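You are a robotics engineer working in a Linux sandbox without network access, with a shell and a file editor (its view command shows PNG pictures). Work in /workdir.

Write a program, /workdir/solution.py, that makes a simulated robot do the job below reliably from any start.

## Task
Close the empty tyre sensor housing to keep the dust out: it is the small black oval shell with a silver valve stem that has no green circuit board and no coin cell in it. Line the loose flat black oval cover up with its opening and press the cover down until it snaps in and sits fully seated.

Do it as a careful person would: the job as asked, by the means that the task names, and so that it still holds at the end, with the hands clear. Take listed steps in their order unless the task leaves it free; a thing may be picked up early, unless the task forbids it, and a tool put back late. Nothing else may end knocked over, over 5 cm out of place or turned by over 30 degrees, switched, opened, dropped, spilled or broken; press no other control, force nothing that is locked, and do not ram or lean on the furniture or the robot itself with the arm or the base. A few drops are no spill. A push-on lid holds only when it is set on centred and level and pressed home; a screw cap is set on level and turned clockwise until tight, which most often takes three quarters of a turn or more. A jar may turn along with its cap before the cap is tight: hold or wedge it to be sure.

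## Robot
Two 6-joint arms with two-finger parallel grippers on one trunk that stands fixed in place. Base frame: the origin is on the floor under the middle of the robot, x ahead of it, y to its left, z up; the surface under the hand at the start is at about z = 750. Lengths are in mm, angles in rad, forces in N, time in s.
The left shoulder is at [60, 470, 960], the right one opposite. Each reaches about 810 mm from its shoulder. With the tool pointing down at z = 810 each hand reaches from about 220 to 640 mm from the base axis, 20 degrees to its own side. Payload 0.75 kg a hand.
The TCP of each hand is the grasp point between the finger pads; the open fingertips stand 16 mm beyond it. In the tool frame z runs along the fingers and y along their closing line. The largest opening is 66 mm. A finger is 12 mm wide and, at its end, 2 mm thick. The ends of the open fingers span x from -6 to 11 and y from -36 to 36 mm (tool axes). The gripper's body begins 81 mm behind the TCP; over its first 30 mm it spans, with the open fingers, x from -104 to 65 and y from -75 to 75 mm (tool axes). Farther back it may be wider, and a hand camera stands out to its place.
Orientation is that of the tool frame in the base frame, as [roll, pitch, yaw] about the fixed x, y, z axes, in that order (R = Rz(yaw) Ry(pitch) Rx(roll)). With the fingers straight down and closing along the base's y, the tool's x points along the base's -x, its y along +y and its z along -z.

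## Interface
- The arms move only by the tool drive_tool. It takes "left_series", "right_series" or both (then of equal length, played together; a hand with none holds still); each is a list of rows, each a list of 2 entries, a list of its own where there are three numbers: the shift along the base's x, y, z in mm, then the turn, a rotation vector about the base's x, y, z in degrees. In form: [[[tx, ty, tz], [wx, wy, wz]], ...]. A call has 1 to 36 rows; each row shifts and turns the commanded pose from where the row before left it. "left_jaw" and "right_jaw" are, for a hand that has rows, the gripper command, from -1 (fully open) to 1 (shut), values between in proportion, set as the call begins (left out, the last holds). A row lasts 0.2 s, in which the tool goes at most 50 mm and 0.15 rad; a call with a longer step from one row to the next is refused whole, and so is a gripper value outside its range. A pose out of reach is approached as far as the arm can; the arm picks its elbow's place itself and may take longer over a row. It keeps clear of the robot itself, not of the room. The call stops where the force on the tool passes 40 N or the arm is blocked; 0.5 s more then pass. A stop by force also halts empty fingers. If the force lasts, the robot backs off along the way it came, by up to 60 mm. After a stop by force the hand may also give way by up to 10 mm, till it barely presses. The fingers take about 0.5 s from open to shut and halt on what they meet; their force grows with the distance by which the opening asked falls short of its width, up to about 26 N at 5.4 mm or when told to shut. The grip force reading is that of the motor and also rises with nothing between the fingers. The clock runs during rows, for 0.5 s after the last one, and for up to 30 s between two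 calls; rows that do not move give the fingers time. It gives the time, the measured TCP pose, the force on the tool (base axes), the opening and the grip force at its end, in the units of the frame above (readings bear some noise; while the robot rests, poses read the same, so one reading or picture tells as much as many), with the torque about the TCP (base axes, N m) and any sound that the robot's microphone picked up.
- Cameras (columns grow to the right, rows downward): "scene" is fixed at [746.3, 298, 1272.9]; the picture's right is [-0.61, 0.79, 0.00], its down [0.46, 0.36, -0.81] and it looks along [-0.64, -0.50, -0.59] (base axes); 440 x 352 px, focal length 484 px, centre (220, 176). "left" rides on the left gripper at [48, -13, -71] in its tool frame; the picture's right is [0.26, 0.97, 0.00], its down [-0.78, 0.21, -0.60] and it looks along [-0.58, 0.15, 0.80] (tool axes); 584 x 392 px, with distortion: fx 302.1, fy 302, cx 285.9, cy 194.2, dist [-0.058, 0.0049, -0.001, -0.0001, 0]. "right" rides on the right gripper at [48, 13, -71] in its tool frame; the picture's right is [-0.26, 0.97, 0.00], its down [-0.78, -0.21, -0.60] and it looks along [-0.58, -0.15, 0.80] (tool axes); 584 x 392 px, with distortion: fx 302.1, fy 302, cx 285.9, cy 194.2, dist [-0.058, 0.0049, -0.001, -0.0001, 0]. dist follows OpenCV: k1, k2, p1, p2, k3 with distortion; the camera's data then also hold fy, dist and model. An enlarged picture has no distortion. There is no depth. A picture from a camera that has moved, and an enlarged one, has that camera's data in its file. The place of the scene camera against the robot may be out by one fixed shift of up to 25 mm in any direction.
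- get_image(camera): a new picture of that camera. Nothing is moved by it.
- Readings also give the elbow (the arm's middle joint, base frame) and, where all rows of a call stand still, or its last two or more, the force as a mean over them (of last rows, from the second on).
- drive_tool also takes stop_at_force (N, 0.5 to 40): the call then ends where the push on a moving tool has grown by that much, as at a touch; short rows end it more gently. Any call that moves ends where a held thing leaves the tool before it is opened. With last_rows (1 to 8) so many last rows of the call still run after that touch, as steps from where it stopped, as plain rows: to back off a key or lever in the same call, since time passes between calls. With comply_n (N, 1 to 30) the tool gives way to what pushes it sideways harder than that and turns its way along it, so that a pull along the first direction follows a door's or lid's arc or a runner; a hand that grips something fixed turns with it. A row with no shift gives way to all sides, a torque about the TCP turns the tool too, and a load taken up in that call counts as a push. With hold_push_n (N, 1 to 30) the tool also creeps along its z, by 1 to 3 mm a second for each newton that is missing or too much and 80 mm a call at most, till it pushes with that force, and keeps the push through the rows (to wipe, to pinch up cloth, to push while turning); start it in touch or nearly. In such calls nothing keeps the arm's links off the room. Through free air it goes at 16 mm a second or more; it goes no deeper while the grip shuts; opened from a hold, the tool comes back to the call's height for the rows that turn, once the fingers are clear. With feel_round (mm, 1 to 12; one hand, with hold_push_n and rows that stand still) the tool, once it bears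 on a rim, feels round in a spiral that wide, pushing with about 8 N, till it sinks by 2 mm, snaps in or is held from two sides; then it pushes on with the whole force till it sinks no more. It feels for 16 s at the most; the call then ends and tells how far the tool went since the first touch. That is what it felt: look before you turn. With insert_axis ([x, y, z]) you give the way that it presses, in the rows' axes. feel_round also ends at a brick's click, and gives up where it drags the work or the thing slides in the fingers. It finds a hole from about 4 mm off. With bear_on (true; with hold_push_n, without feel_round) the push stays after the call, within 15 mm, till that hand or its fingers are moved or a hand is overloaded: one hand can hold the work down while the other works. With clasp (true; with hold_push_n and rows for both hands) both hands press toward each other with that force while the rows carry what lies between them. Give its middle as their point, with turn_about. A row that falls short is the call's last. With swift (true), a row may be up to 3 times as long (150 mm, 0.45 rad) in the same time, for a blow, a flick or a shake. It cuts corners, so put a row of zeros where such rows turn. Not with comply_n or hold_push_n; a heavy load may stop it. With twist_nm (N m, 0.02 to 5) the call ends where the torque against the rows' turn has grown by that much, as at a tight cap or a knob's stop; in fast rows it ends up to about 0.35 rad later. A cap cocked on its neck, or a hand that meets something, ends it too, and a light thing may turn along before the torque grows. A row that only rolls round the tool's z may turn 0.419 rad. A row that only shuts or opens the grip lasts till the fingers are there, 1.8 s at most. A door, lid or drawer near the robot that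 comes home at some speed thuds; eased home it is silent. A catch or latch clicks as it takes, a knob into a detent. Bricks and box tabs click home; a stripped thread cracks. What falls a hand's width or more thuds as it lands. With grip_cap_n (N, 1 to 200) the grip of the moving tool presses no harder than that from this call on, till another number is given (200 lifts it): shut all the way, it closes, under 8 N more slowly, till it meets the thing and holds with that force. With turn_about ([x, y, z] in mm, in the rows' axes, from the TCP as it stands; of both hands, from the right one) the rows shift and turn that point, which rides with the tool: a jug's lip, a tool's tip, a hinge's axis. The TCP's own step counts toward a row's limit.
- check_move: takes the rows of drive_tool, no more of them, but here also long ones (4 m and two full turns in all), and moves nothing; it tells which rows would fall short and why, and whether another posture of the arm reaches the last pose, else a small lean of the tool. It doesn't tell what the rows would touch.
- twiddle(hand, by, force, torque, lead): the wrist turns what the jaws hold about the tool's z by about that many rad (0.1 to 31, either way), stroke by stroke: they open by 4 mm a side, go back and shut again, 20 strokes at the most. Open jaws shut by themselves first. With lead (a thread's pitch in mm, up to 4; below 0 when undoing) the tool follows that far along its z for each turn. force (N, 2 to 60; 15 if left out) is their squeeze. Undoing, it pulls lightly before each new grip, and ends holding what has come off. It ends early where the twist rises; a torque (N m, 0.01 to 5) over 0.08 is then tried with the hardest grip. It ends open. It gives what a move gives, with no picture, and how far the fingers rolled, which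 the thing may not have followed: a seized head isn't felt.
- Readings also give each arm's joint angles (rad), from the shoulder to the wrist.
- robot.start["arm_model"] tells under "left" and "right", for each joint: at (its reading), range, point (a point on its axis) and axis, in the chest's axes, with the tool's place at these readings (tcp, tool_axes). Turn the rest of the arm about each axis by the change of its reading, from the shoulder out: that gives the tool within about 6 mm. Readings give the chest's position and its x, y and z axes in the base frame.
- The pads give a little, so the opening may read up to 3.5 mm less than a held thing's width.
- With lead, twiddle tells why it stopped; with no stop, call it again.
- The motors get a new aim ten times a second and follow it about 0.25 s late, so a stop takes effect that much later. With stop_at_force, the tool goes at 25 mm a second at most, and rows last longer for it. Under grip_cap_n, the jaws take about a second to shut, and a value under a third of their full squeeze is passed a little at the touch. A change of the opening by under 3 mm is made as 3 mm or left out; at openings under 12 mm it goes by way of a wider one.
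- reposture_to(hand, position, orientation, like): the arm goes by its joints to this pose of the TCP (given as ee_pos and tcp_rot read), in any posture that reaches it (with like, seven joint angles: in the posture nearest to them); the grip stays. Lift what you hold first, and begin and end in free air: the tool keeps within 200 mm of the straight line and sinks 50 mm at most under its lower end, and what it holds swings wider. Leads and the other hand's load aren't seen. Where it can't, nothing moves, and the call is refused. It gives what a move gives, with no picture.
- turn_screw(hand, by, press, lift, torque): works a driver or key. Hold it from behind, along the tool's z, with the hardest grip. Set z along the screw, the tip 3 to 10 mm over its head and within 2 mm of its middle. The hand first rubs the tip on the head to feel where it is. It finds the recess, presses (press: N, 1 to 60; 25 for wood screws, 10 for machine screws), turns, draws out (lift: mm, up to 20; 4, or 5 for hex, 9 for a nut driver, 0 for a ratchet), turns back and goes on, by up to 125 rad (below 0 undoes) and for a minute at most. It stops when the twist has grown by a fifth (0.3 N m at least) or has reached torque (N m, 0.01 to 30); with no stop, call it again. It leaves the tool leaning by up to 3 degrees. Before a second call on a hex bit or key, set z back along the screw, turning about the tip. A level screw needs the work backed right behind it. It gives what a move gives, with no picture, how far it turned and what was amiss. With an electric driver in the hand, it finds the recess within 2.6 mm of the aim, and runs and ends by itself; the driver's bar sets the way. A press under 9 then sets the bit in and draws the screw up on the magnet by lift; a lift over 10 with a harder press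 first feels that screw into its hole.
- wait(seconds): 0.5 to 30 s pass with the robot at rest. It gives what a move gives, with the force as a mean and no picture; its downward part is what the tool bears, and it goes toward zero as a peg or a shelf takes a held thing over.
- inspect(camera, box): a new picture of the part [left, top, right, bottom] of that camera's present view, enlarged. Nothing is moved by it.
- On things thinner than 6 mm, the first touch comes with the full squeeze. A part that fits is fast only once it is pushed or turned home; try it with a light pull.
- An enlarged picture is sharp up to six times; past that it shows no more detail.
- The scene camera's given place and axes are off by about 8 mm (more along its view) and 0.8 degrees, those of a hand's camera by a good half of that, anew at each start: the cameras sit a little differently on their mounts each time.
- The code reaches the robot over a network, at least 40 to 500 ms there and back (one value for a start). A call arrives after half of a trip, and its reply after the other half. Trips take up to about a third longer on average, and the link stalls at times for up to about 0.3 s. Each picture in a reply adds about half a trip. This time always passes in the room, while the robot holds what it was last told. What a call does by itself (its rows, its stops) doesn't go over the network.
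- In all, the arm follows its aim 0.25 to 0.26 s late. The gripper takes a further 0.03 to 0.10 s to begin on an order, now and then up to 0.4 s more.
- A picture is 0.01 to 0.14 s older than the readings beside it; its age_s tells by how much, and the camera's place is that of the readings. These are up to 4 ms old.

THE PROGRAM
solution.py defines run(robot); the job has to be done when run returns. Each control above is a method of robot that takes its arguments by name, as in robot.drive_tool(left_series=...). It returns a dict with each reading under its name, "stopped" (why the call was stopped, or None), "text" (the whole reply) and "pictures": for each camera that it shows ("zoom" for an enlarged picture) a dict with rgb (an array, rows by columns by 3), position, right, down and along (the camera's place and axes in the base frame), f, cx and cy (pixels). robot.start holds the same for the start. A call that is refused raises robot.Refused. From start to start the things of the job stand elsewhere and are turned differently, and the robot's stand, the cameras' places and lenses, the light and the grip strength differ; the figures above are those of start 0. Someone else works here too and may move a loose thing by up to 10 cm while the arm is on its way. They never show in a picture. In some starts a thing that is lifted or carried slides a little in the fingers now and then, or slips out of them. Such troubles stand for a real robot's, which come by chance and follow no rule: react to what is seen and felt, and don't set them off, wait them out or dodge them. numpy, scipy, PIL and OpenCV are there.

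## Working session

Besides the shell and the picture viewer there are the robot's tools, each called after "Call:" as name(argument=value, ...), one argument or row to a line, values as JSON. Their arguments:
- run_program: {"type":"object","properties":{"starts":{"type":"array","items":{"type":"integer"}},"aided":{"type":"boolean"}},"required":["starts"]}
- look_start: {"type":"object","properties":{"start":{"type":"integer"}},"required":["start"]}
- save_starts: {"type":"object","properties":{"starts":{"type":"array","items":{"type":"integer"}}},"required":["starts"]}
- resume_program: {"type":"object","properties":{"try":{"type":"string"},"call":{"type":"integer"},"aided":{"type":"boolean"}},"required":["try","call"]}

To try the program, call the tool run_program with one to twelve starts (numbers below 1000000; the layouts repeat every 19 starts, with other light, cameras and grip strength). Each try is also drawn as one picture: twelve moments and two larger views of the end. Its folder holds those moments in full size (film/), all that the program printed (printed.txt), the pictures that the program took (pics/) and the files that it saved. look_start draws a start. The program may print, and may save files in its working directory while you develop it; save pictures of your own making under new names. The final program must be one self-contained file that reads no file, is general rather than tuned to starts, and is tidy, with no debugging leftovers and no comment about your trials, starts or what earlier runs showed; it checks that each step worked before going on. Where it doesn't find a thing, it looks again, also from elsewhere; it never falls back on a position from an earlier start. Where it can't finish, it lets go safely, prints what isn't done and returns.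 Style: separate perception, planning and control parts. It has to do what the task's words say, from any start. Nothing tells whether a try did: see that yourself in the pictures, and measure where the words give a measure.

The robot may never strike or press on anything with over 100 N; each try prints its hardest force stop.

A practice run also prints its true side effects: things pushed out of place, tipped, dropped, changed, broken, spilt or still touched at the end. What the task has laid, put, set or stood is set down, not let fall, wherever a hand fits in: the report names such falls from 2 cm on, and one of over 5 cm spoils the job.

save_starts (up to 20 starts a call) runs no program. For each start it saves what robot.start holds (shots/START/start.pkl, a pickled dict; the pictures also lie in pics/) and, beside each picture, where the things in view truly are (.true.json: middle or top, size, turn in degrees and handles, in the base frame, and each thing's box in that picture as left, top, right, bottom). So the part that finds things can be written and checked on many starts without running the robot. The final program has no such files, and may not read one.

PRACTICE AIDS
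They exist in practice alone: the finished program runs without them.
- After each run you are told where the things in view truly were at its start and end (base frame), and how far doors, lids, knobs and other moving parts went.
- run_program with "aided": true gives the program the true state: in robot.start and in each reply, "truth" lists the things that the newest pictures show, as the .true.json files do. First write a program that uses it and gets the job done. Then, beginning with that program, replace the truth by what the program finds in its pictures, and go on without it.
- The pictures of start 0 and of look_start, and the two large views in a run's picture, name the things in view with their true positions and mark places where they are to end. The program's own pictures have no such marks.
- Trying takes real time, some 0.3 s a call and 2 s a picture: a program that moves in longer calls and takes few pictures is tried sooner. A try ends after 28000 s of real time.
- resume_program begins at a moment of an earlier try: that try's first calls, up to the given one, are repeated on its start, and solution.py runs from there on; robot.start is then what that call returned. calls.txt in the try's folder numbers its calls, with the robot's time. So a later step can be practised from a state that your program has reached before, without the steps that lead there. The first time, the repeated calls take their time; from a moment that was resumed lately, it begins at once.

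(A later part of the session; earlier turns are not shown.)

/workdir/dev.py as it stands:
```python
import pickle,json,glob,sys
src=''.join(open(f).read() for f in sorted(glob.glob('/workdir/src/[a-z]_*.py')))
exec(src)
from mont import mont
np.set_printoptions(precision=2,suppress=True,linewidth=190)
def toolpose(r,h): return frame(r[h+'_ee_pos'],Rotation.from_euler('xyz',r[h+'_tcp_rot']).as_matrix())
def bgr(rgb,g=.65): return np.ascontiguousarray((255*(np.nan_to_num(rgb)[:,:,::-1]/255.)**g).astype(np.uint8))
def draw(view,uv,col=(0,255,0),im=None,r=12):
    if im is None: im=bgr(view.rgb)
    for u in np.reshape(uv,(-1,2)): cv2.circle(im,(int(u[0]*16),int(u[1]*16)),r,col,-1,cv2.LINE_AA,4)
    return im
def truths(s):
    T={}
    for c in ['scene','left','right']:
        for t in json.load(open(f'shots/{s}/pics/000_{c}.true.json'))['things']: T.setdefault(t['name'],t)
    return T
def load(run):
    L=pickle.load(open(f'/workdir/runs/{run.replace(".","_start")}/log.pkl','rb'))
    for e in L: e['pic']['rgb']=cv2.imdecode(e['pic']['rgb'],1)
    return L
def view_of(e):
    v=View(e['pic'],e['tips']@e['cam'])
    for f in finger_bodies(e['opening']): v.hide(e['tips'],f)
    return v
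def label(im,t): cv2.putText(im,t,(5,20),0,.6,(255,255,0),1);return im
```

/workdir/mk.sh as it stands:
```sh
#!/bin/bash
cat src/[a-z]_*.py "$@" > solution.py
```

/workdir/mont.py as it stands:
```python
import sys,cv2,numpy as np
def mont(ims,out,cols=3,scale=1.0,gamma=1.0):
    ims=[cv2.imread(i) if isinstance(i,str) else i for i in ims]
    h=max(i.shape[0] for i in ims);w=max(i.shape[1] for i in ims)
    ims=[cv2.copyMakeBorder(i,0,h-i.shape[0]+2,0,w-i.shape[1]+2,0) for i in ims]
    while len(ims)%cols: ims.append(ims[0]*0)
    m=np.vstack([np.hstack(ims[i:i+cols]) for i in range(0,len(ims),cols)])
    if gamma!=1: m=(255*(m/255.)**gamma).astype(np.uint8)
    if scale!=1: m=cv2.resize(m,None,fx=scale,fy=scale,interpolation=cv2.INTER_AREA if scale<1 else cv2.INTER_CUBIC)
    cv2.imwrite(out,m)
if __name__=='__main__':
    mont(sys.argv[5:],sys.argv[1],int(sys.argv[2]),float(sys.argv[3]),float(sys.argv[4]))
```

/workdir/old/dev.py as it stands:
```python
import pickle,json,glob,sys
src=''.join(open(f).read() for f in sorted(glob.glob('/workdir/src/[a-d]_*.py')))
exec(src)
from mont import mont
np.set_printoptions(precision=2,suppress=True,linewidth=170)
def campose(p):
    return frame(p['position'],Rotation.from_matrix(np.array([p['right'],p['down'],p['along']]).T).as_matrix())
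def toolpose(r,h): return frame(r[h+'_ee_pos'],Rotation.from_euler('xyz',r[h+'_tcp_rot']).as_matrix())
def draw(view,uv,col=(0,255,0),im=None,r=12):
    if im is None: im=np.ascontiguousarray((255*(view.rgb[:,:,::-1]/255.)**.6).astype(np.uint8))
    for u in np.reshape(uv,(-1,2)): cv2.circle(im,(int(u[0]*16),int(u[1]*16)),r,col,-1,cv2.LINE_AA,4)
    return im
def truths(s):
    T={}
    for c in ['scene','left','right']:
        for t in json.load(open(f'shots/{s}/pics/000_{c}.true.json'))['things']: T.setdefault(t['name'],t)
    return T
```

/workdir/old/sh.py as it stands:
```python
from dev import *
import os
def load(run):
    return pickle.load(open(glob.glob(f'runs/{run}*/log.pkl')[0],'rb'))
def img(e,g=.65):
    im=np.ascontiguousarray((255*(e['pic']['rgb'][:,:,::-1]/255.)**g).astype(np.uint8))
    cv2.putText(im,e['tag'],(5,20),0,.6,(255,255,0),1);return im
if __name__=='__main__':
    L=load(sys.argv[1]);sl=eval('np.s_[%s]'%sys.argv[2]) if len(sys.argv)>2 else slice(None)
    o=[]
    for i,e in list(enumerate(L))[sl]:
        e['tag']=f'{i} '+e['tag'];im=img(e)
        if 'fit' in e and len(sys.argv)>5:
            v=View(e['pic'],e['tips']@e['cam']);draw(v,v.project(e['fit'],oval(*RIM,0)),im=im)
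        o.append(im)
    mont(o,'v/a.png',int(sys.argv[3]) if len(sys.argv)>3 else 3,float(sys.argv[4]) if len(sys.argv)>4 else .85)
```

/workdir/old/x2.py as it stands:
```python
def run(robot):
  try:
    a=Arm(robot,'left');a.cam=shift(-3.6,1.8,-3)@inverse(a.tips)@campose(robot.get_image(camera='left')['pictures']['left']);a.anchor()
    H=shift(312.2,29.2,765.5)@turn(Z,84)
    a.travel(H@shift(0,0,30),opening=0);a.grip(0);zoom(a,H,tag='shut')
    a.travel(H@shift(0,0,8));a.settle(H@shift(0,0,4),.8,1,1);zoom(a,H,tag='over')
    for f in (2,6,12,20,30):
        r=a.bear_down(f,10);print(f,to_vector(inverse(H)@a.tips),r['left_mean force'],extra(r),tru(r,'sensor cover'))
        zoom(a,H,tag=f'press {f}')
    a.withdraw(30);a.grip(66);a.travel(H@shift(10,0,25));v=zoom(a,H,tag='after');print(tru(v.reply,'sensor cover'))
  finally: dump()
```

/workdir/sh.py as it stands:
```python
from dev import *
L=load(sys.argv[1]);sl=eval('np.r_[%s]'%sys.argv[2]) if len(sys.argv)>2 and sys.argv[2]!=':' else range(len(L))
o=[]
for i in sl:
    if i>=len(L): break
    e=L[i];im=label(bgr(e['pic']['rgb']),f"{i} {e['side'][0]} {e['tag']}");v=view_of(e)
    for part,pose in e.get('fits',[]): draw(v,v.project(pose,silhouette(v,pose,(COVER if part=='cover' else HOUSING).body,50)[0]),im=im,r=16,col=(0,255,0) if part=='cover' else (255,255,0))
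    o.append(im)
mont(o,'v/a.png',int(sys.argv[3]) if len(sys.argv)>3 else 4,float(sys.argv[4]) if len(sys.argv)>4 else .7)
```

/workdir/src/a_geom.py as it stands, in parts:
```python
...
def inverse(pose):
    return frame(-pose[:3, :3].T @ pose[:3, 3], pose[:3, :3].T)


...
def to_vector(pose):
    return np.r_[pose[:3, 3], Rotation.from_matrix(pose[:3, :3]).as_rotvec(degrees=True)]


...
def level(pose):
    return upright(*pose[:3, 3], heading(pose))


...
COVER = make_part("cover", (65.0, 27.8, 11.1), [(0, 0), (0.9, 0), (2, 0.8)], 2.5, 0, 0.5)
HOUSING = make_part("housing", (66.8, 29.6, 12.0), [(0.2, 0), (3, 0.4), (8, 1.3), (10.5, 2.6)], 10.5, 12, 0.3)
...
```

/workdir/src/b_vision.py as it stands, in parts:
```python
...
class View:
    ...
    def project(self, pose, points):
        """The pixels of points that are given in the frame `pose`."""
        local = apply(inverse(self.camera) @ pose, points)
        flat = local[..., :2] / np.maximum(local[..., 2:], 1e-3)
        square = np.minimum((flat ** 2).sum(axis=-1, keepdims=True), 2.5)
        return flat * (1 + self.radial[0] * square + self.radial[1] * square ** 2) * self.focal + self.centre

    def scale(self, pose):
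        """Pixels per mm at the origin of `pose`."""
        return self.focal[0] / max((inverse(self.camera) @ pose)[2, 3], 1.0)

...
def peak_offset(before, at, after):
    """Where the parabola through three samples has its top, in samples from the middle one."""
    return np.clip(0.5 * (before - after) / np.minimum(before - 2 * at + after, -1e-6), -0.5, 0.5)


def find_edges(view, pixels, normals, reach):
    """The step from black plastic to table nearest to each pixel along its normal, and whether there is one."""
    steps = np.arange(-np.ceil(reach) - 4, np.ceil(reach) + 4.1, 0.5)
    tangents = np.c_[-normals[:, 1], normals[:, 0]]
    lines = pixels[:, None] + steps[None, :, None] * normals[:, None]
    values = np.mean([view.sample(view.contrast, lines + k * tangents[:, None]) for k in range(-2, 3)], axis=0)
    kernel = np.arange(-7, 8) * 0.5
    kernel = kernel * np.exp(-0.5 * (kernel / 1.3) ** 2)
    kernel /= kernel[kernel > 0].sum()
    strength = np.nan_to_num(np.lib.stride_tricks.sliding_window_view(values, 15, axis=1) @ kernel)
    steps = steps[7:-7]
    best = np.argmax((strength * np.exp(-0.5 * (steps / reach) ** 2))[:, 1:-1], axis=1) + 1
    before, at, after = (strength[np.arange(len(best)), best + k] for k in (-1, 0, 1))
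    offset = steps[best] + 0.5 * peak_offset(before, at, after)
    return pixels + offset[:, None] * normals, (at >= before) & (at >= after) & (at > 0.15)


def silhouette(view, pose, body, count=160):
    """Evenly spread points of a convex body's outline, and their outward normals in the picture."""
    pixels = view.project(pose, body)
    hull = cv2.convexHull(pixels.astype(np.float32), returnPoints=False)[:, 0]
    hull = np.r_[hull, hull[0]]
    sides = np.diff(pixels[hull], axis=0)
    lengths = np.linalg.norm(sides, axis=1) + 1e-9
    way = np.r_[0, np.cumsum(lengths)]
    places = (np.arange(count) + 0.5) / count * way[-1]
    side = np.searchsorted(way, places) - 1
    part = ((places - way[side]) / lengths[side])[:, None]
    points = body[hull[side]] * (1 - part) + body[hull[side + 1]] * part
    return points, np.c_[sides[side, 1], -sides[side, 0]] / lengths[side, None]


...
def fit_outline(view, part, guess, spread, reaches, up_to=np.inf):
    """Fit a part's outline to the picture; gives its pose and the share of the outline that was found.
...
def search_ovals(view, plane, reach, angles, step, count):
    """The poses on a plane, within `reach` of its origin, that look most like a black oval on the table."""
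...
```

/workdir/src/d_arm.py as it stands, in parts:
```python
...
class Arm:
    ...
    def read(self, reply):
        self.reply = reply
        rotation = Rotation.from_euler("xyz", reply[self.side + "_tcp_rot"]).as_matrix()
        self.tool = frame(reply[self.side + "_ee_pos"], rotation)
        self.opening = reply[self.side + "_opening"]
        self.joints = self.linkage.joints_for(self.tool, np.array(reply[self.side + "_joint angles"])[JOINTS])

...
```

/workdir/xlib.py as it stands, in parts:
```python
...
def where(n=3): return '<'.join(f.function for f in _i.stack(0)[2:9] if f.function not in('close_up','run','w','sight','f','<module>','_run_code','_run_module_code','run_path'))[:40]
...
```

View /workdir/v/a.png

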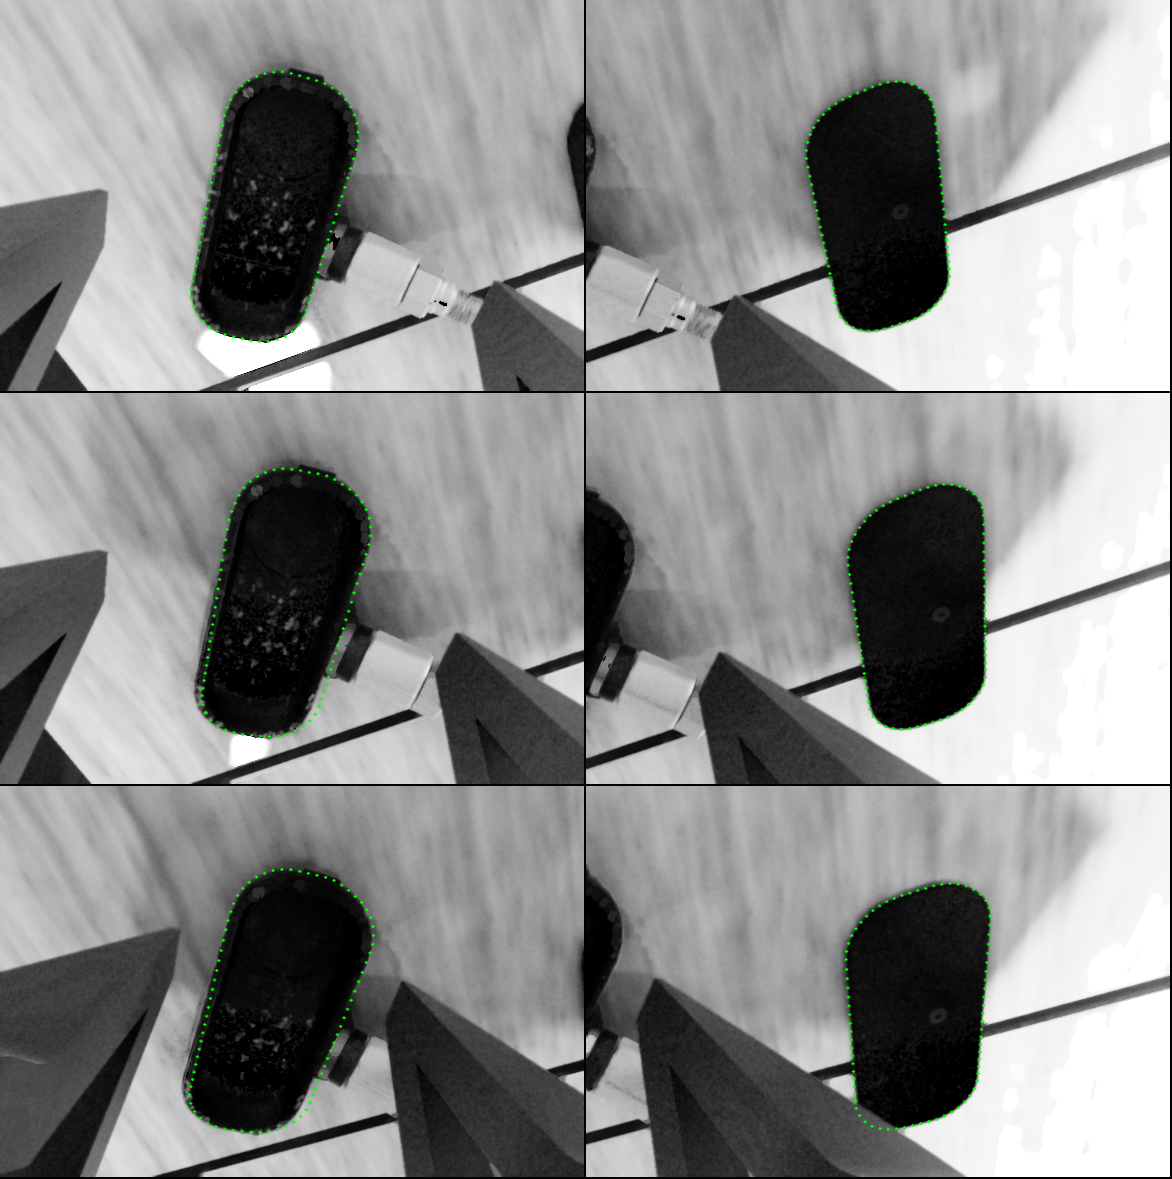

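```bash
cd /workdir && cat > t7.py <<'EOF'
from dev import *
L=load('024.29');M=load('024.5');o=[]
for e,part in((L[24],COVER),(L[23],HOUSING),(L[25],HOUSING),(L[37],HOUSING),(M[36],HOUSING),(M[50],HOUSING)):
    v=view_of(e);P=level(e['fits'][-1][1])
    P=search_ovals(v,P,(8,8),range(-15,16,3),1.,1)[0]
    P,s=fit_outline(v,part,P,np.array([3,3,8,3,3,3]),(3,1.5,.7,.5));print(round(s,2),v.scale(P),to_vector(inverse(level(P))@P)[3:5])
    pts,n=silhouette(v,P,part.body);px=v.project(P,pts);ed,f=find_edges(v,px,n,.7*v.scale(P))
    c=px.mean(0);k=2.2
    M_=np.array([[k,0,330-k*c[0]],[0,k,350-k*c[1]]])
    im=cv2.warpAffine(bgr(v.rgb,.55),M_,(660,700),flags=cv2.INTER_CUBIC)
    t=lambda p:p@M_[:,:2].T+M_[:,2]
    draw(v,t(px),im=im,r=14);draw(v,t(ed[f]),im=im,r=16,col=(255,255,0));draw(v,t(ed[~f]),im=im,r=16,col=(255,0,255))
    o.append(im)
mont(o,'v/a.png',3,.85)
EOF
python3 t7.py
```

```text
0.62 4.090258940009177 [0.74 2.22]
0.6 4.248897054867788 [-1.47  3.27]
0.55 4.386643253134615 [-0.99  3.36]
0.55 4.399001468211358 [-0.19  2.45]
0.32 4.178574041774822 [0.86 0.07]
0.34 5.717915569644668 [5.99 0.95]
```

View /workdir/v/a.png

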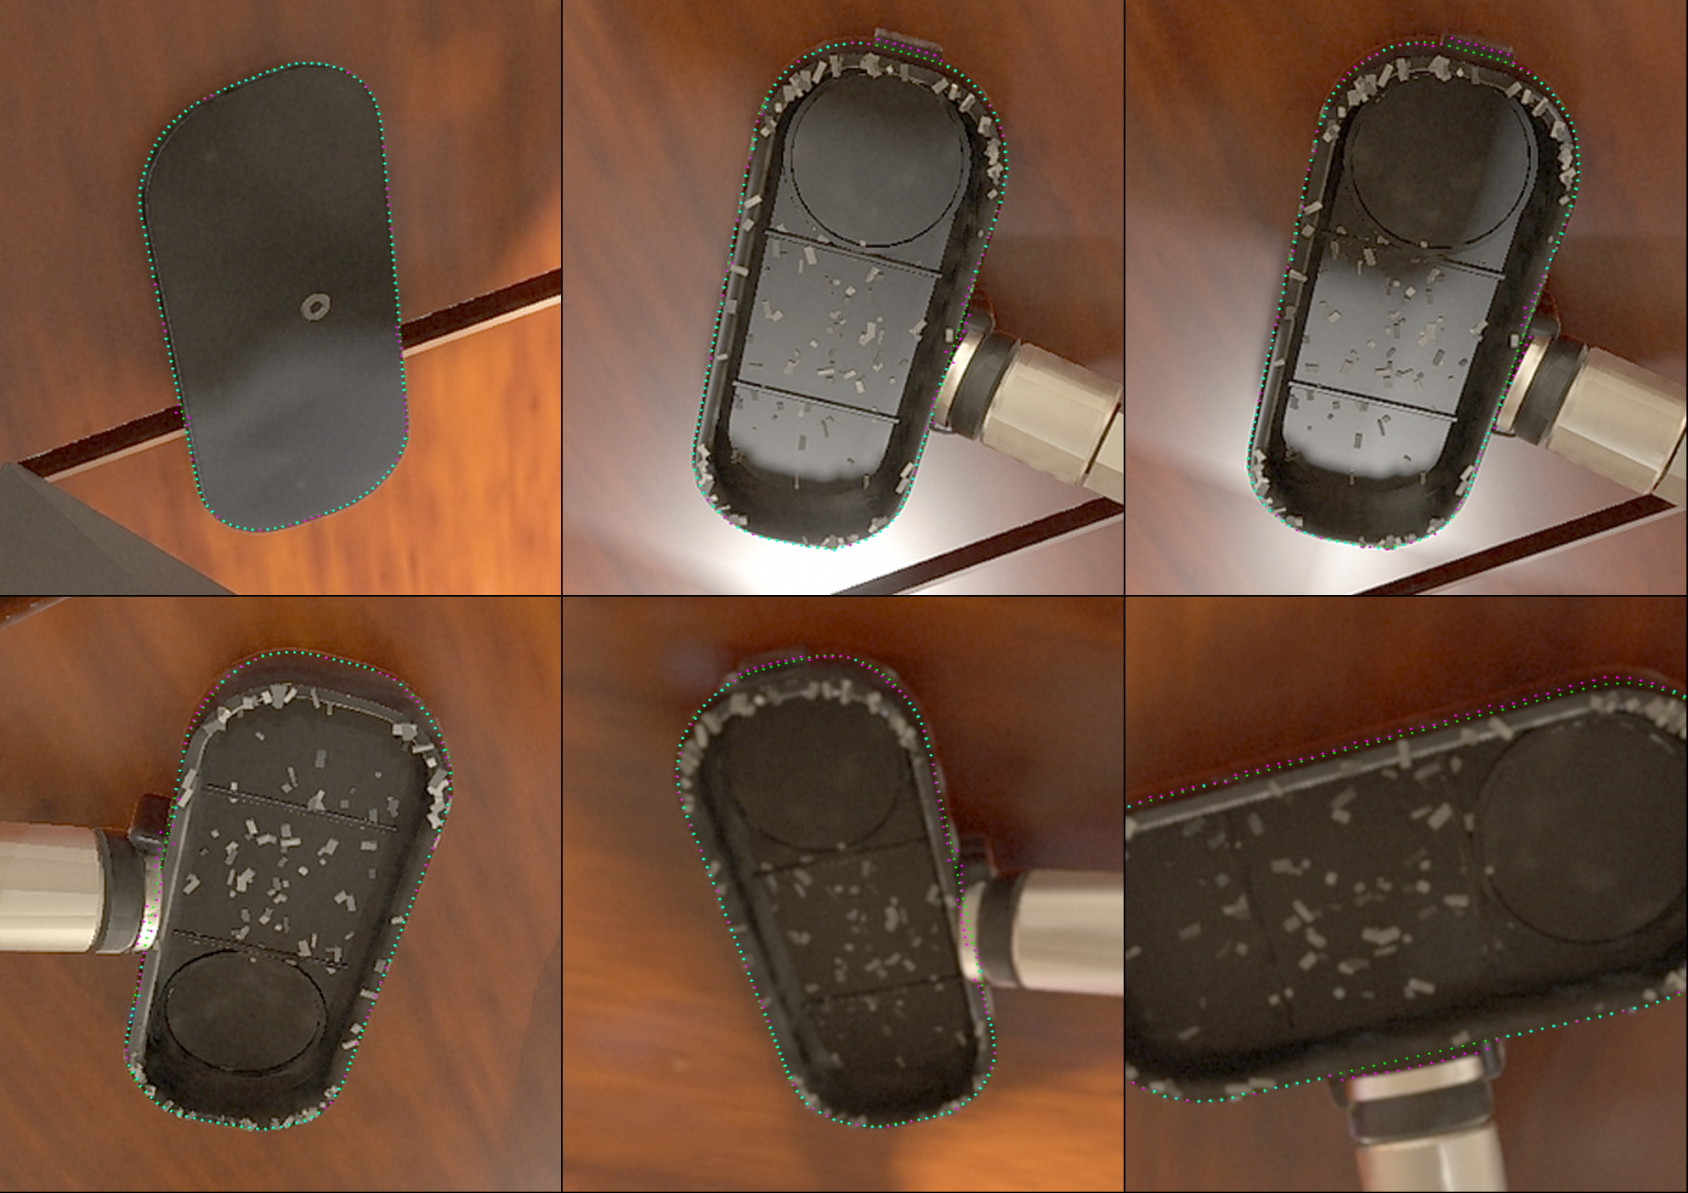

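```bash
cd /workdir && python3 - <<'EOF'
s=open('src/b_vision.py').read()
old=s[s.index("    kernel = np.arange(-7, 8) * 0.5"):s.index("def silhouette(")]
new='''    kernel = np.arange(-8, 9) * 0.5
    kernel = kernel * np.exp(-0.5 * (kernel / 1.6) ** 2)
    strength = np.nan_to_num(np.lib.stride_tricks.sliding_window_view(values, 17, axis=1) @ kernel / kernel[9:].sum())
    before, at, after = strength[:, :-2], strength[:, 1:-1], strength[:, 2:]
    peaks = np.where((at >= before) & (at >= after), at, 0)
    best = np.arange(len(pixels)), np.argmax(peaks * np.exp(-0.5 * (steps[9:-9] / reach) ** 2), axis=1)
    offset = steps[9:-9][best[1]] + 0.5 * peak_offset(before[best], at[best], after[best])
    return pixels + offset[:, None] * normals, peaks[best] > 0.1


'''
s=s.replace(old,new).replace("np.arange(-np.ceil(reach) - 4, np.ceil(reach) + 4.1, 0.5)","np.arange(-np.ceil(reach) - 4.5, np.ceil(reach) + 4.6, 0.5)")
open('src/b_vision.py','w').write(s)
EOF
python3 t7.py; ./mk.sh xlib.py x2.py
```

```text
0.96 4.094479878073428 [0.76 2.17]
0.91 4.242070697817443 [-1.97  3.59]
0.9 4.384206636619229 [-1.98  3.64]
0.93 4.388979909374298 [0.07 2.31]
0.87 4.164720821063618 [ 0.5  -0.29]
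0.88 5.724237847979244 [10.35  4.29]
```

Call:
run_program(
  starts=[2,6,10],
  aided=true,
)

```text
start 2: the program ran to its end; ended at 134 s after 109 calls; force stops 0; side effects: none; picture: runs/025_start2/film.png
truly, at the start (base frame, mm): empty sensor housing middle [418.0, -16.0, 763.0], turned -87.0 degrees; spares box lid middle [620.0, 176.0, 898.0], turned to -0.0 degrees (shut 0.0, open 150.0); sensor cover middle [400.0, 100.0, 751.0], turned -90.0 degrees; nail brush middle [490.0, 430.0, 767.0], turned -115.0 degrees; spares box middle [622.0, 184.0, 825.0], turned -21.0 degrees; valve nut middle [431.0, -19.0, 764.0], turned to 0.0 degrees (shut 0.0, open 720.0); old coin cell middle [600.0, -156.0, 753.0], turned -77.0 degrees; sensor board middle [606.0, -181.0, 753.0], turned -77.0 degrees; sponge middle [565.0, 570.0, 766.0]; zip bag flap middle [626.0, -56.0, 752.0], turned to -0.0 degrees (shut 0.0, open 120.0); zip bag middle [637.0, -70.0, 753.0], turned -90.0 degrees; new coin cell middle [649.0, -85.0, 753.0], turned 28.0 degrees; zip bag flap middle [666.0, -157.0, 752.0], turned to -0.0 degrees (shut 0.0, open 120.0); new coin cell middle [684.0, -137.0, 755.0], turned -66.0 degrees; zip bag middle [675.0, -171.0, 753.0], turned -90.0 degrees; old coin cell middle [696.0, -13.0, 755.0], turned -83.0 degrees
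truly, at the end (base frame, mm): empty sensor housing middle [418.0, -16.0, 763.0], turned -87.0 degrees; nail brush middle [490.0, 430.0, 767.0], turned -115.0 degrees; bare sensor board middle [522.0, -547.0, 753.0], turned -95.0 degrees; tester button middle [550.0, -593.0, 774.0], slid to -0.0 (shut 0.0, open 2.0); spares box lid middle [620.0, 176.0, 898.0], turned to -0.0 degrees (shut 0.0, open 150.0); sensor cover middle [355.0, -19.0, 751.0], turned -85.0 degrees; new coin cell middle [511.0, -652.0, 753.0], turned -50.0 degrees; marker pen middle [490.0, 680.0, 759.0], turned -15.0 degrees; spares box middle [622.0, 184.0, 825.0], turned -21.0 degrees; valve nut middle [431.0, -19.0, 764.0], turned to 0.0 degrees (shut 0.0, open 720.0)
truly, parts that move: spares box lid turns from 0 (shut) to 150 (open) degrees: -0 at the start, -0 to -0 on the way, -0 at the end; valve nut turns from 0 (shut) to 720 (open) degrees: 0 at the start, 0 to 0 on the way, 0 at the end; zip bag flap turns from 0 (shut) to 120 (open) degrees: -0 at the start, -0 to -0 on the way, -0 at the end; zip bag flap turns from 0 (shut) to 120 (open) degrees: -0 at the start, -0 to -0 on the way, -0 at the end; lamp switch slides from 0 (shut) to 12 (open) mm: 12 at the start, 12 to 12 on the way, 12 at the end; tester button slides from 0 (shut) to 2 (open) mm: -0 at the start, -0 to -0 on the way, -0 at the end; zip bag flap turns from 0 (shut) to 120 (open) degrees: -0 at the start, -0 to -0 on the way, -0 at the end; valve nut turns from 0 (shut) to 720 (open) degrees: 0 at the start, 0 to 0 on the way, 0 at the end

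start 6: the program ran to its end; ended at 152 s after 117 calls; force stops 0; side effects: none; picture: runs/025_start6/film.png
truly, at the start (base frame, mm): empty sensor housing middle [364.0, -33.0, 763.0], turned 93.0 degrees; valve nut middle [351.0, -31.0, 764.0], turned to 0.0 degrees (shut 0.0, open 720.0); sensor cover middle [400.0, 150.0, 751.0], turned -90.0 degrees; spares box lid middle [620.0, 226.0, 898.0], turned to -0.0 degrees (shut 0.0, open 150.0); spares box middle [622.0, 234.0, 825.0], turned -21.0 degrees; old coin cell middle [600.0, -106.0, 753.0], turned -77.0 degrees; sensor board middle [606.0, -131.0, 753.0], turned -77.0 degrees; zip bag flap middle [626.0, -6.0, 752.0], turned to -0.0 degrees (shut 0.0, open 120.0); zip bag middle [637.0, -20.0, 753.0], turned -90.0 degrees; new coin cell middle [649.0, -35.0, 753.0], turned 28.0 degrees; thread spool middle [664.0, 218.0, 774.0], turned -90.0 degrees; nail brush middle [490.0, 480.0, 767.0], turned -115.0 degrees; zip bag flap middle [666.0, -107.0, 752.0], turned to -0.0 degrees (shut 0.0, open 120.0); new coin cell middle [684.0, -87.0, 755.0], turned -66.0 degrees; zip bag middle [675.0, -121.0, 753.0], turned -90.0 degrees; zip bag middle [699.0, -73.0, 755.0], turned -90.0 degrees
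truly, at the end (base frame, mm): empty sensor housing middle [359.0, -34.0, 762.0], turned 93.0 degrees; nail brush middle [490.0, 480.0, 767.0], turned -115.0 degrees; bare sensor board middle [522.0, -497.0, 753.0], turned -95.0 degrees; tester button middle [550.0, -543.0, 774.0], slid to -0.0 (shut 0.0, open 2.0); spares box lid middle [620.0, 226.0, 898.0], turned to -0.0 degrees (shut 0.0, open 150.0); sensor cover middle [323.0, -41.0, 758.0], turned -67.0 degrees; new coin cell middle [511.0, -602.0, 753.0], turned -50.0 degrees; valve nut middle [347.0, -31.0, 757.0], turned to 1.0 degrees (shut 0.0, open 720.0); spares box middle [622.0, 234.0, 825.0], turned -21.0 degrees; cell tester middle [600.0, -535.0, 764.0], turned -90.0 degrees; sponge middle [565.0, 620.0, 766.0]; reader switch middle [559.0, -630.0, 777.0], slid to 0.0 (shut 0.0, open 12.0)
truly, parts that move: valve nut turns from 0 (shut) to 720 (open) degrees: 0 at the start, 0 to 1 on the way, 1 at the end; spares box lid turns from 0 (shut) to 150 (open) degrees: -0 at the start, -0 to -0 on the way, -0 at the end; zip bag flap turns from 0 (shut) to 120 (open) degrees: -0 at the start, -0 to -0 on the way, -0 at the end; zip bag flap turns from 0 (shut) to 120 (open) degrees: -0 at the start, -0 to -0 on the way, -0 at the end; lamp switch slides from 0 (shut) to 12 (open) mm: 12 at the start, 12 to 12 on the way, 12 at the end; tester button slides from 0 (shut) to 2 (open) mm: -0 at the start, -0 to -0 on the way, -0 at the end; reader switch slides from 0 (shut) to 12 (open) mm: 0 at the start, 0 to 0 on the way, 0 at the end; zip bag flap turns from 0 (shut) to 120 (open) degrees: -0 at the start, -0 to -0 on the way, -0 at the end

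start 10: the program ran to its end; ended at 133 s after 115 calls; force stops 0; side effects: none; picture: runs/025_start10/film.png
truly, at the start (base frame, mm): empty sensor housing middle [334.0, 29.0, 763.0], turned -104.0 degrees; valve nut middle [345.0, 23.0, 764.0], turned to 0.0 degrees (shut 0.0, open 720.0); sensor cover middle [400.0, 100.0, 751.0], turned -90.0 degrees; spares box lid middle [620.0, 176.0, 898.0], turned to -0.0 degrees (shut 0.0, open 150.0); nail brush middle [490.0, 430.0, 767.0], turned -115.0 degrees; spares box middle [622.0, 184.0, 825.0], turned -21.0 degrees; thread spool middle [629.0, 203.0, 774.0], turned -90.0 degrees; old coin cell middle [600.0, -156.0, 753.0], turned -77.0 degrees; zip bag flap middle [626.0, -56.0, 752.0], turned to -0.0 degrees (shut 0.0, open 120.0); sensor board middle [606.0, -181.0, 753.0], turned -77.0 degrees; zip bag middle [637.0, -70.0, 753.0], turned -90.0 degrees; new coin cell middle [649.0, -85.0, 753.0], turned 28.0 degrees; sponge middle [565.0, 570.0, 766.0]; zip bag flap middle [666.0, -157.0, 752.0], turned to -0.0 degrees (shut 0.0, open 120.0); old coin cell middle [696.0, -13.0, 755.0], turned -83.0 degrees; new coin cell middle [684.0, -137.0, 755.0], turned -66.0 degrees
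truly, at the end (base frame, mm): empty sensor housing middle [334.0, 29.0, 763.0], turned -104.0 degrees; nail brush middle [490.0, 430.0, 767.0], turned -115.0 degrees; bare sensor board middle [522.0, -547.0, 753.0], turned -95.0 degrees; sensor cover middle [271.0, 41.0, 751.0], turned -104.0 degrees; sponge middle [565.0, 570.0, 766.0]; spares box lid middle [620.0, 176.0, 898.0], turned to -0.0 degrees (shut 0.0, open 150.0); valve nut middle [345.0, 23.0, 764.0], turned to 0.0 degrees (shut 0.0, open 720.0); new coin cell middle [511.0, -652.0, 753.0], turned -50.0 degrees; marker pen middle [490.0, 680.0, 759.0], turned -15.0 degrees; spares box middle [622.0, 184.0, 825.0], turned -21.0 degrees
truly, parts that move: valve nut turns from 0 (shut) to 720 (open) degrees: 0 at the start, 0 to 0 on the way, 0 at the end; spares box lid turns from 0 (shut) to 150 (open) degrees: -0 at the start, -0 to -0 on the way, -0 at the end; zip bag flap turns from 0 (shut) to 120 (open) degrees: -0 at the start, -0 to -0 on the way, -0 at the end; zip bag flap turns from 0 (shut) to 120 (open) degrees: -0 at the start, -0 to -0 on the way, -0 at the end; lamp switch slides from 0 (shut) to 12 (open) mm: 12 at the start, 12 to 12 on the way, 12 at the end; tester button slides from 0 (shut) to 2 (open) mm: -0 at the start, -0 to -0 on the way, -0 at the end; zip bag flap turns from 0 (shut) to 120 (open) degrees: -0 at the start, -0 to -0 on the way, -0 at the end; valve nut turns from 0 (shut) to 720 (open) degrees: 0 at the start, 0 to 0 on the way, 0 at the end
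```

```bash
cd /workdir && cut -c1-170 runs/025_start6/dbg.txt | head -75; python3 sh.py 025.6 : 7 .35
```

```text
      truth housing [364.0, -33.0, 763.0] 93.0 0 [750.0, 776.0]
      truth r cover [400.0, 150.0, 751.0] -90.0 0 [750.0, 753.0]
    anchor [0.  0.  0.1 0.  0.  0. ]
    travel l [250. 380. 950.] 180 err [-1.63  0.01  4.88 -0.6  -1.32  0.2 ]
    anchor [ 0.3   0.23  1.    0.11 -0.   -0.  ]
    travel r [ 250. -380.  950.] 180 err [ 1.92  2.53  6.56  0.49 -1.49  0.1 ]
    travel l [250. 110. 980.] 180 err [-0.15  0.59  0.32 -0.09  0.17 -0.21]
[1] c9 l survey<_run_module_as_ cove 0.35 rel [-409.27  100.24 -226.89    6.99   15.26 -177.98] abs [658.08   8.53 752.36] 0.6 [-9.85  4.73]
[1] c9 l survey<_run_module_as_ hous 0.27 rel [-397.23   96.38 -214.55   12.5    -2.6  -178.61] abs [646.09  12.45 764.73] 0.8 [1.65 8.16]
[2] c10 l survey<_run_module_as_ cove 0.50 rel [-313.1  -172.56 -227.23   -3.59    5.43 -107.86] abs [562.88 281.67 751.87] 71.8 [-5.45  0.39]
[2] c10 l survey<_run_module_as_ hous 0.27 rel [-297.94 -168.47 -217.31   -5.57   13.79 -113.81] abs [547.74 277.64 761.85] 65.2 [-12.2    2.48]
[3] c11 l survey<_run_module_as_ cove 0.60 rel [-109.    145.47 -220.52   -3.6    11.9   -86.54] abs [357.67 -35.61 759.71] 92.5 [-9.64  5.64]
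[3] c11 l survey<_run_module_as_ hous 0.97 rel [-114.54  149.15 -228.22    5.87    2.22  -87.25] abs [363.17 -39.32 751.99] 92.6 [2.64 5.21]
[4] c12 l survey<_run_module_as_ cove 0.91 rel [-126.51  -33.58 -234.44    2.78    0.43  -89.64] abs [375.77 143.35 745.45] 90.2 [1.68 2.13]
    travel l [250. 380. 950.] 180 err [-0.14  0.1   4.11 -0.32 -0.92  0.09]
    travel r [ 250. -110.  980.] 180 err [-0.76  0.15 -4.08 -0.21  0.23 -0.09]
[6] c16 r survey<_run_module_as_ cove 0.69 rel [-123.07  -59.85 -207.06  -10.02    7.95  -82.21] abs [371.57 -50.94 768.16] 97.4 [-11.45  -0.4 ]
[6] c16 r survey<_run_module_as_ hous 0.74 rel [-131.32  -60.17 -217.7    -2.48   -9.31  -77.53] abs [379.78 -50.66 757.48] 101.9 [ 3.9  -7.98]
[7] c17 r survey<_run_module_as_ cove 0.31 rel [ -11.47  123.13 -213.11    4.6     4.77  -88.02] abs [ 259.66 -233.76  763.21] 91.8 [0.23 6.19]
[7] c17 r survey<_run_module_as_ hous 0.24 rel [ -11.17  121.13 -212.44   -0.78    6.43  -87.73] abs [ 259.37 -231.76  763.88] 92.0 [-4.31  3.89]
[8] c18 r survey<_run_module_as_ cove 0.26 rel [-346.03    8.03 -221.48    7.7    -3.17  -71.38] abs [ 594.37 -119.22  753.09] 108.5 [7.87 1.92]
[8] c18 r survey<_run_module_as_ hous 0.17 rel [-332.82    8.03 -216.22   12.09   -2.49  -55.8 ] abs [ 581.18 -119.19  758.4 ] 124.3 [11.7   3.35]
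    travel r [ 250. -380.  950.] 180 err [ 0.28 -1.32 -0.33 -0.03 -0.29  0.09]
    travel l [360. 120. 980.] 180 err [-0.91 -0.7  -7.66  0.26  0.4  -0.32]
[10] c22 l survey<_run_module_as_ cove 0.56 rel [  -9.88  160.44 -210.42   -2.73    7.01  -86.02] abs [366.59 -40.21 761.12] 93.4 [-5.78  2.67]
[10] c22 l survey<_run_module_as_ hous 0.51 rel [  -7.28  156.55 -195.81    7.47   -7.72  -86.57] abs [364.12 -36.37 775.77] 92.8 [10.12 -0.71]
    travel l [250. 380. 950.] 180 err [ 3.39  0.3   7.   -0.26 -1.03  0.32]
    travel r [ 360. -120.  980.] 180 err [-1.54  0.13 -2.65 -0.21  0.52  0.09]
[12] c26 r survey<_run_module_as_ cove 0.69 rel [ -18.07  -68.88 -213.09   -3.1    11.05  -84.69] abs [374.5  -51.72 763.86] 94.8 [-8.37  5.65]
[12] c26 r survey<_run_module_as_ hous 0.60 rel [ -19.67  -67.45 -215.06    5.11   -7.84  -81.68] abs [376.08 -53.16 761.88] 98.1 [ 8.79 -2.22]
[376.08 -53.16 761.88   0.     0.    98.06] [375.77 143.35 745.45   0.     0.    90.17]
    travel r [ 250. -380.  950.] 180 err [ 2.04  0.33  2.69  0.37 -1.2  -0.32]
    travel l [370.  -9. 861.] 98 err [ -1.99   1.94 -12.3    0.68   0.88   0.04]
[13] c29 l overlook<approach hous 0.89 rel [-26.79  -3.7  -87.     0.72   1.19  -4.46] abs [373.87 -31.63 761.67] 93.7 [1.51 0.47]
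    travel l [375. -10. 807.] 94 err [-1.05  1.9  -5.96  0.98  0.25 -0.01]
[14] c31 l approach<_run_module_a hous 0.90 rel [-21.95  -3.76 -38.     0.52   0.77   0.53] abs [378.76 -29.41 762.27] 94.2 [ 0.7  -0.22]
    travel l [378.  -9. 782.] 94 err [ 0.56  1.24 -2.91 -0.05 -0.    0.01]
[15] c33 l approach<_run_module_a hous 0.76 rel [-20.93  -0.33 -16.8    0.96   0.46   0.24] abs [380.16 -28.7  762.7 ] 94.4 [0.96 0.51]
[380.43 -28.53 762.52   0.     0.    94.44] [ 0.    0.    0.    0.98 -3.1   0.01]
    travel l [378.  -8. 860.] 94 err [ 1.6  -3.63 -0.73 -0.11 -0.01 -0.01]
    travel l [376. 188. 853.] 90 err [ 4.49 -1.46  4.62 -0.4  -0.49 -0.1 ]
[17] c37 l overlook<approach<pick cove 0.96 rel [ -40.    -12.31 -105.29    3.74    1.56    1.9 ] abs [393.4  146.16 752.66] 92.0 [3.29 1.91]
    travel l [399. 170. 797.] 92 err [ 1.59 -1.61  1.22 -0.2  -0.4   0.  ]
[18] c39 l approach<pick_up cove 0.96 rel [-17.9    1.56 -44.62  -0.3   -1.19   0.22] abs [399.6  150.68 753.87] 92.2 [-0.69 -0.98]
    travel l [398. 170. 774.] 92 err [-1.87 -0.89  1.62 -0.1  -0.11 -0.23]
[19] c41 l approach<pick_up cove 0.89 rel [-18.23  -2.34 -21.72   0.96  -0.01   0.52] abs [399.44 151.31 754.13] 92.5 [0.85 0.09]
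    settle True [ 0.34 -0.49 -0.02 -0.19  0.04 -0.06]
[20] c46 l pick_up<_run_module_as cove 0.87 rel [-20.93  -0.04  -7.41  -0.66   0.42   0.03] abs [399.51 151.44 753.68] 92.6 [-0.71  0.22]
    travel l [399. 172. 758.] 93 err [-0.1  0.5  0.   0.   0.   0. ]
    bear_down 3 moved [-1.1   1.27 -7.17  0.26  0.3   0.19] z 750.98 [-2.07, 2.22, 7.9]
[21] c49 l pick_up<_run_module_as cove 0.85 rel [-21.35  -1.52   3.25   0.51   1.64  -0.25] abs [399.93 152.81 753.95] 92.6 [1.46 0.95]
      truth r cover [399.0, 149.0, 753.0] -90.0 3 [751.0, 756.0]
    grip 0 -> 26.9 [ 0.1 -0.1 -0.2]
      truth r cover [402.0, 147.0, 783.0] -90.0 3 [780.0, 786.0]
      truth r cover [403.0, 146.0, 783.0] -90.0 3 [780.0, 786.0]
    anchor [ 0.95 -0.4   0.3   0.01 -0.17 -0.  ]
    withdraw 30 [ 3.8  -3.25 29.74 -0.54 -0.71 -0.06]
[22] c53 l measure_hold<_run_modu cove 1.00 rel [-22.83   0.16   4.65   1.1    2.03  -0.49] abs [402.07 147.85 784.74] 92.3 [-0.1   0.95]
[-22.83   0.16   4.65   1.1    2.03  -0.49] 26.9
      truth r cover [336.0, -34.0, 789.0] -89.0 2 [787.0, 792.0]
    travel l [335.  -9. 790.] 93 err [-1.3   0.39 -3.48  0.08 -0.4   0.  ]
      truth r cover [340.0, -33.0, 792.0] -86.0 0 [790.0, 793.0]
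    travel l [335.  -9. 790.] 95 err [ 0.86  1.51 -0.66 -0.01  0.15  0.03]
      truth r cover [340.0, -34.0, 792.0] -86.0 0 [790.0, 794.0]
[23] c56 l measure_hold<lay<_run_ cove 0.89 rel [-22.97   0.07   4.33   1.57   2.45   0.08] abs [337.55 -30.54 792.86] 95.1 [0.6  0.42]
      truth housing [360.0, -33.0, 762.0] 93.0 25 [735.0, 788.0]
      truth r cover [337.0, -33.0, 766.0] -87.0 1 [764.0, 768.0]
    travel l [335.  -9. 765.] 94 err [-1.95  1.86 -1.02  0.64  0.66  0.1 ]
      truth housing [359.0, -34.0, 761.0] 93.0 26 [735.0, 788.0]
      truth r cover [337.0, -34.0, 766.0] -87.0 1 [764.0, 768.0]
    travel l [333.  -7. 761.] 94 err [ 0.24 -0.96  2.27 -0.22 -0.13 -0.02]
      truth housing [359.0, -34.0, 761.0] 93.0 27 [735.0, 788.0]
      truth r cover [337.0, -34.0, 766.0] -87.0 6 [761.0, 771.0]
    bear_down 3 moved [ 0.2  0.  -2.5  0.   0.   0. ] z 760.93 [-7.26, 12.84, 7.64]
      truth housing [360.0, -34.0, 762.0] 93.0 26 [735.0, 788.0]
```

View /workdir/v/a.png

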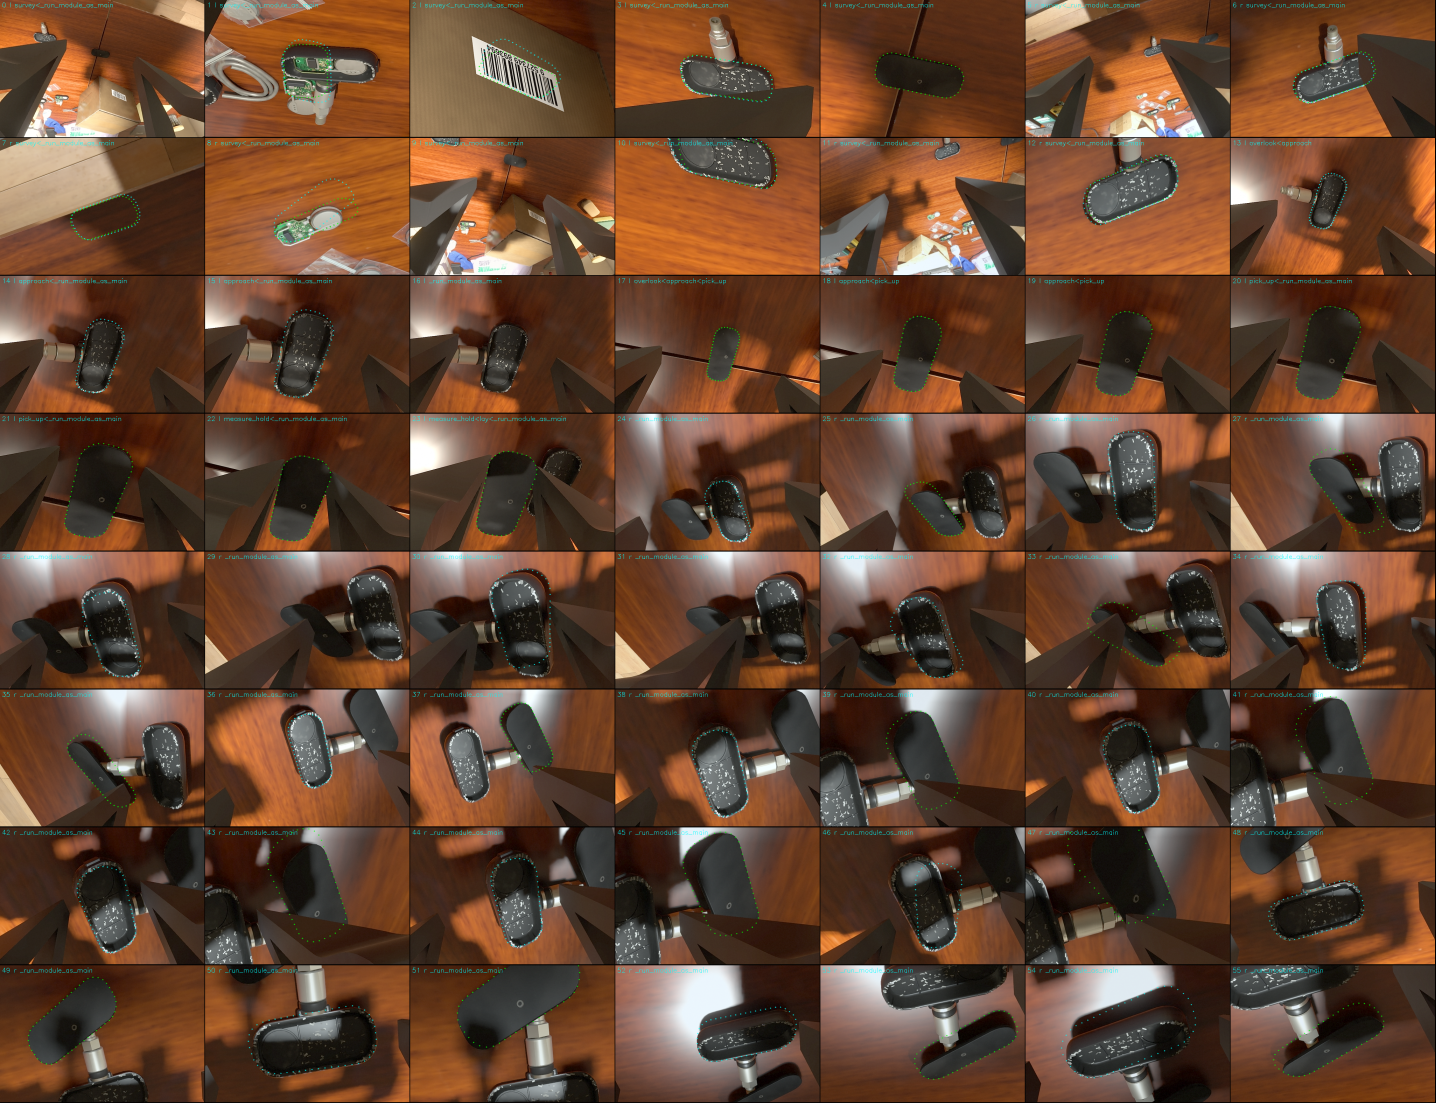

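```bash
cd /workdir && grep -E '^(left|right) |Setback|truth hous' runs/025_start2/dbg.txt runs/025_start10/dbg.txt | cut -c1-170; python3 sh.py 025.2 14:60 8 .3
```

```text
runs/025_start2/dbg.txt:      truth housing [418.0, -16.0, 763.0] -87.0 0 [750.0, 776.0]
runs/025_start2/dbg.txt:right 0 45 0 100 [  5.15 -43.83  24.17  -0.56  -7.37  -1.18] [ 2.69 -0.08]
runs/025_start2/dbg.txt:right 0 20 0 45 [ 11.23 -43.54  21.94   6.78   7.01   4.89] [2.77 0.17]
runs/025_start2/dbg.txt:right 0 20 0 22 [  2.65 -43.46  10.71  -1.34   3.51  -4.11] [ 2.11 -0.42]
runs/025_start2/dbg.txt:right 0 20 0 8 [  3.25 -43.8   18.94  -6.78  -7.09  -6.29] [2.65 0.57]
runs/025_start2/dbg.txt:right 0 20 10 22 [  4.13 -42.92   9.79  -6.5    8.1   -3.95] [ 1.55 -1.57]
runs/025_start2/dbg.txt:right 0 5 -10 22 [  2.87 -46.6   22.2    0.17  -9.16  -4.11] [3.02 0.36]
runs/025_start2/dbg.txt:right 180 45 0 100 [ -7.78 -42.34  19.69   0.37   2.3   -2.14] [1.72 3.58]
runs/025_start2/dbg.txt:right 180 20 0 45 [ -1.84 -42.73   9.53  -2.36  -0.92  -1.6 ] [2.3 3.3]
runs/025_start2/dbg.txt:right 180 20 0 22 [ -2.61 -43.22   7.33  -1.39  -7.31  -1.19] [0.91 1.96]
runs/025_start2/dbg.txt:right 180 20 0 8 [  2.27 -43.21   2.44   1.06   3.13  -2.04] [-2.7  -0.18]
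runs/025_start2/dbg.txt:right 180 20 10 22 [  1.68 -42.68  12.47  -4.99   6.1   -1.43] [3.81 2.43]
runs/025_start2/dbg.txt:right 180 5 -10 22 [ -4.18 -43.08   9.51   1.35  -1.38  -1.77] [-1.59  2.98]
runs/025_start2/dbg.txt:right 90 45 0 100 [  0.2  -41.71  10.57  -4.02   8.04  -4.01] [-1.73  0.32]
runs/025_start2/dbg.txt:right 90 20 0 45 [ -0.82 -42.92   8.21   3.32   0.49  -1.59] [-1.56  0.41]
runs/025_start2/dbg.txt:right -90 45 0 100 [ -0.31 -48.49  21.98   4.63  12.95   3.22] [3.24 1.02]
runs/025_start2/dbg.txt:right -90 20 0 45 [ -4.44 -49.85  20.71  12.44 -21.7  -11.22] [3.05 0.71]
runs/025_start10/dbg.txt:      truth housing [334.0, 29.0, 763.0] -104.0 0 [750.0, 776.0]
runs/025_start10/dbg.txt:left 0 45 0 100 [  0.57 -43.53   5.03  -4.02  -6.44   0.58] [1.74 2.72]
runs/025_start10/dbg.txt:left 0 20 0 45 [  4.99 -43.12   6.02  -0.13   1.58   0.83] [0.41 0.77]
runs/025_start10/dbg.txt:left 0 20 0 22 [  2.71 -42.48   9.9   -3.84  -4.17   0.42] [4.16 6.28]
runs/025_start10/dbg.txt:left 0 20 10 22 [  4.78 -42.19   9.08  -3.73  -0.79   0.52] [2.48 2.39]
runs/025_start10/dbg.txt:left 0 5 -10 22 [  5.72 -42.67   6.35  -0.01   3.04   1.54] [ 1.11 -1.08]
runs/025_start10/dbg.txt:left 90 45 0 100 [  3.85 -42.03   9.81  -6.61   5.18  -2.86] [1.38 3.33]
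runs/025_start10/dbg.txt:left 90 20 0 45 [  3.87 -42.32   8.48  -7.58   3.53  -2.19] [0.76 3.24]
runs/025_start10/dbg.txt:left -90 45 0 100 [  5.68 -44.28  13.98  -3.2    3.89   2.01] [5.36 3.01]
runs/025_start10/dbg.txt:left -90 20 0 45 [  4.41 -43.25  11.2    2.23   0.92   0.61] [5.89 3.29]
runs/025_start10/dbg.txt:right 180 45 0 100 [  2.11 -43.82  10.2   -0.74   1.13  -0.17] [3.69 1.7 ]
runs/025_start10/dbg.txt:right 180 20 0 45 [  4.26 -43.92   7.53  -1.97  -0.13  -0.43] [3.18 2.26]
runs/025_start10/dbg.txt:right 180 20 0 22 [  3.01 -43.64   8.11   0.41   0.68  -0.37] [3.62 1.91]
runs/025_start10/dbg.txt:right 180 20 0 8 [  3.87 -43.48   3.89   3.08   1.53   0.27] [0.73 0.87]
runs/025_start10/dbg.txt:right 180 20 10 22 [  2.84 -43.92   8.78  -0.5   -0.02  -0.09] [4.11 1.98]
runs/025_start10/dbg.txt:right 180 5 -10 22 [  3.56 -43.3    8.38  -2.73   0.49  -0.23] [4.19 1.86]
runs/025_start10/dbg.txt:right 90 45 0 100 [  4.3  -42.28   7.55  -4.34   2.48  -0.69] [2.29 1.49]
runs/025_start10/dbg.txt:right 90 20 0 45 [  4.69 -42.23   7.86  -3.2    2.67  -0.77] [2.51 1.38]
runs/025_start10/dbg.txt:right -90 45 0 100 [  6.83 -43.97  11.71  -4.96   3.14   2.01] [ 6.31 -1.01]
runs/025_start10/dbg.txt:right -90 20 0 45 [  4.9  -44.09   9.8    2.09   2.77   1.13] [5.95 0.94]
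```

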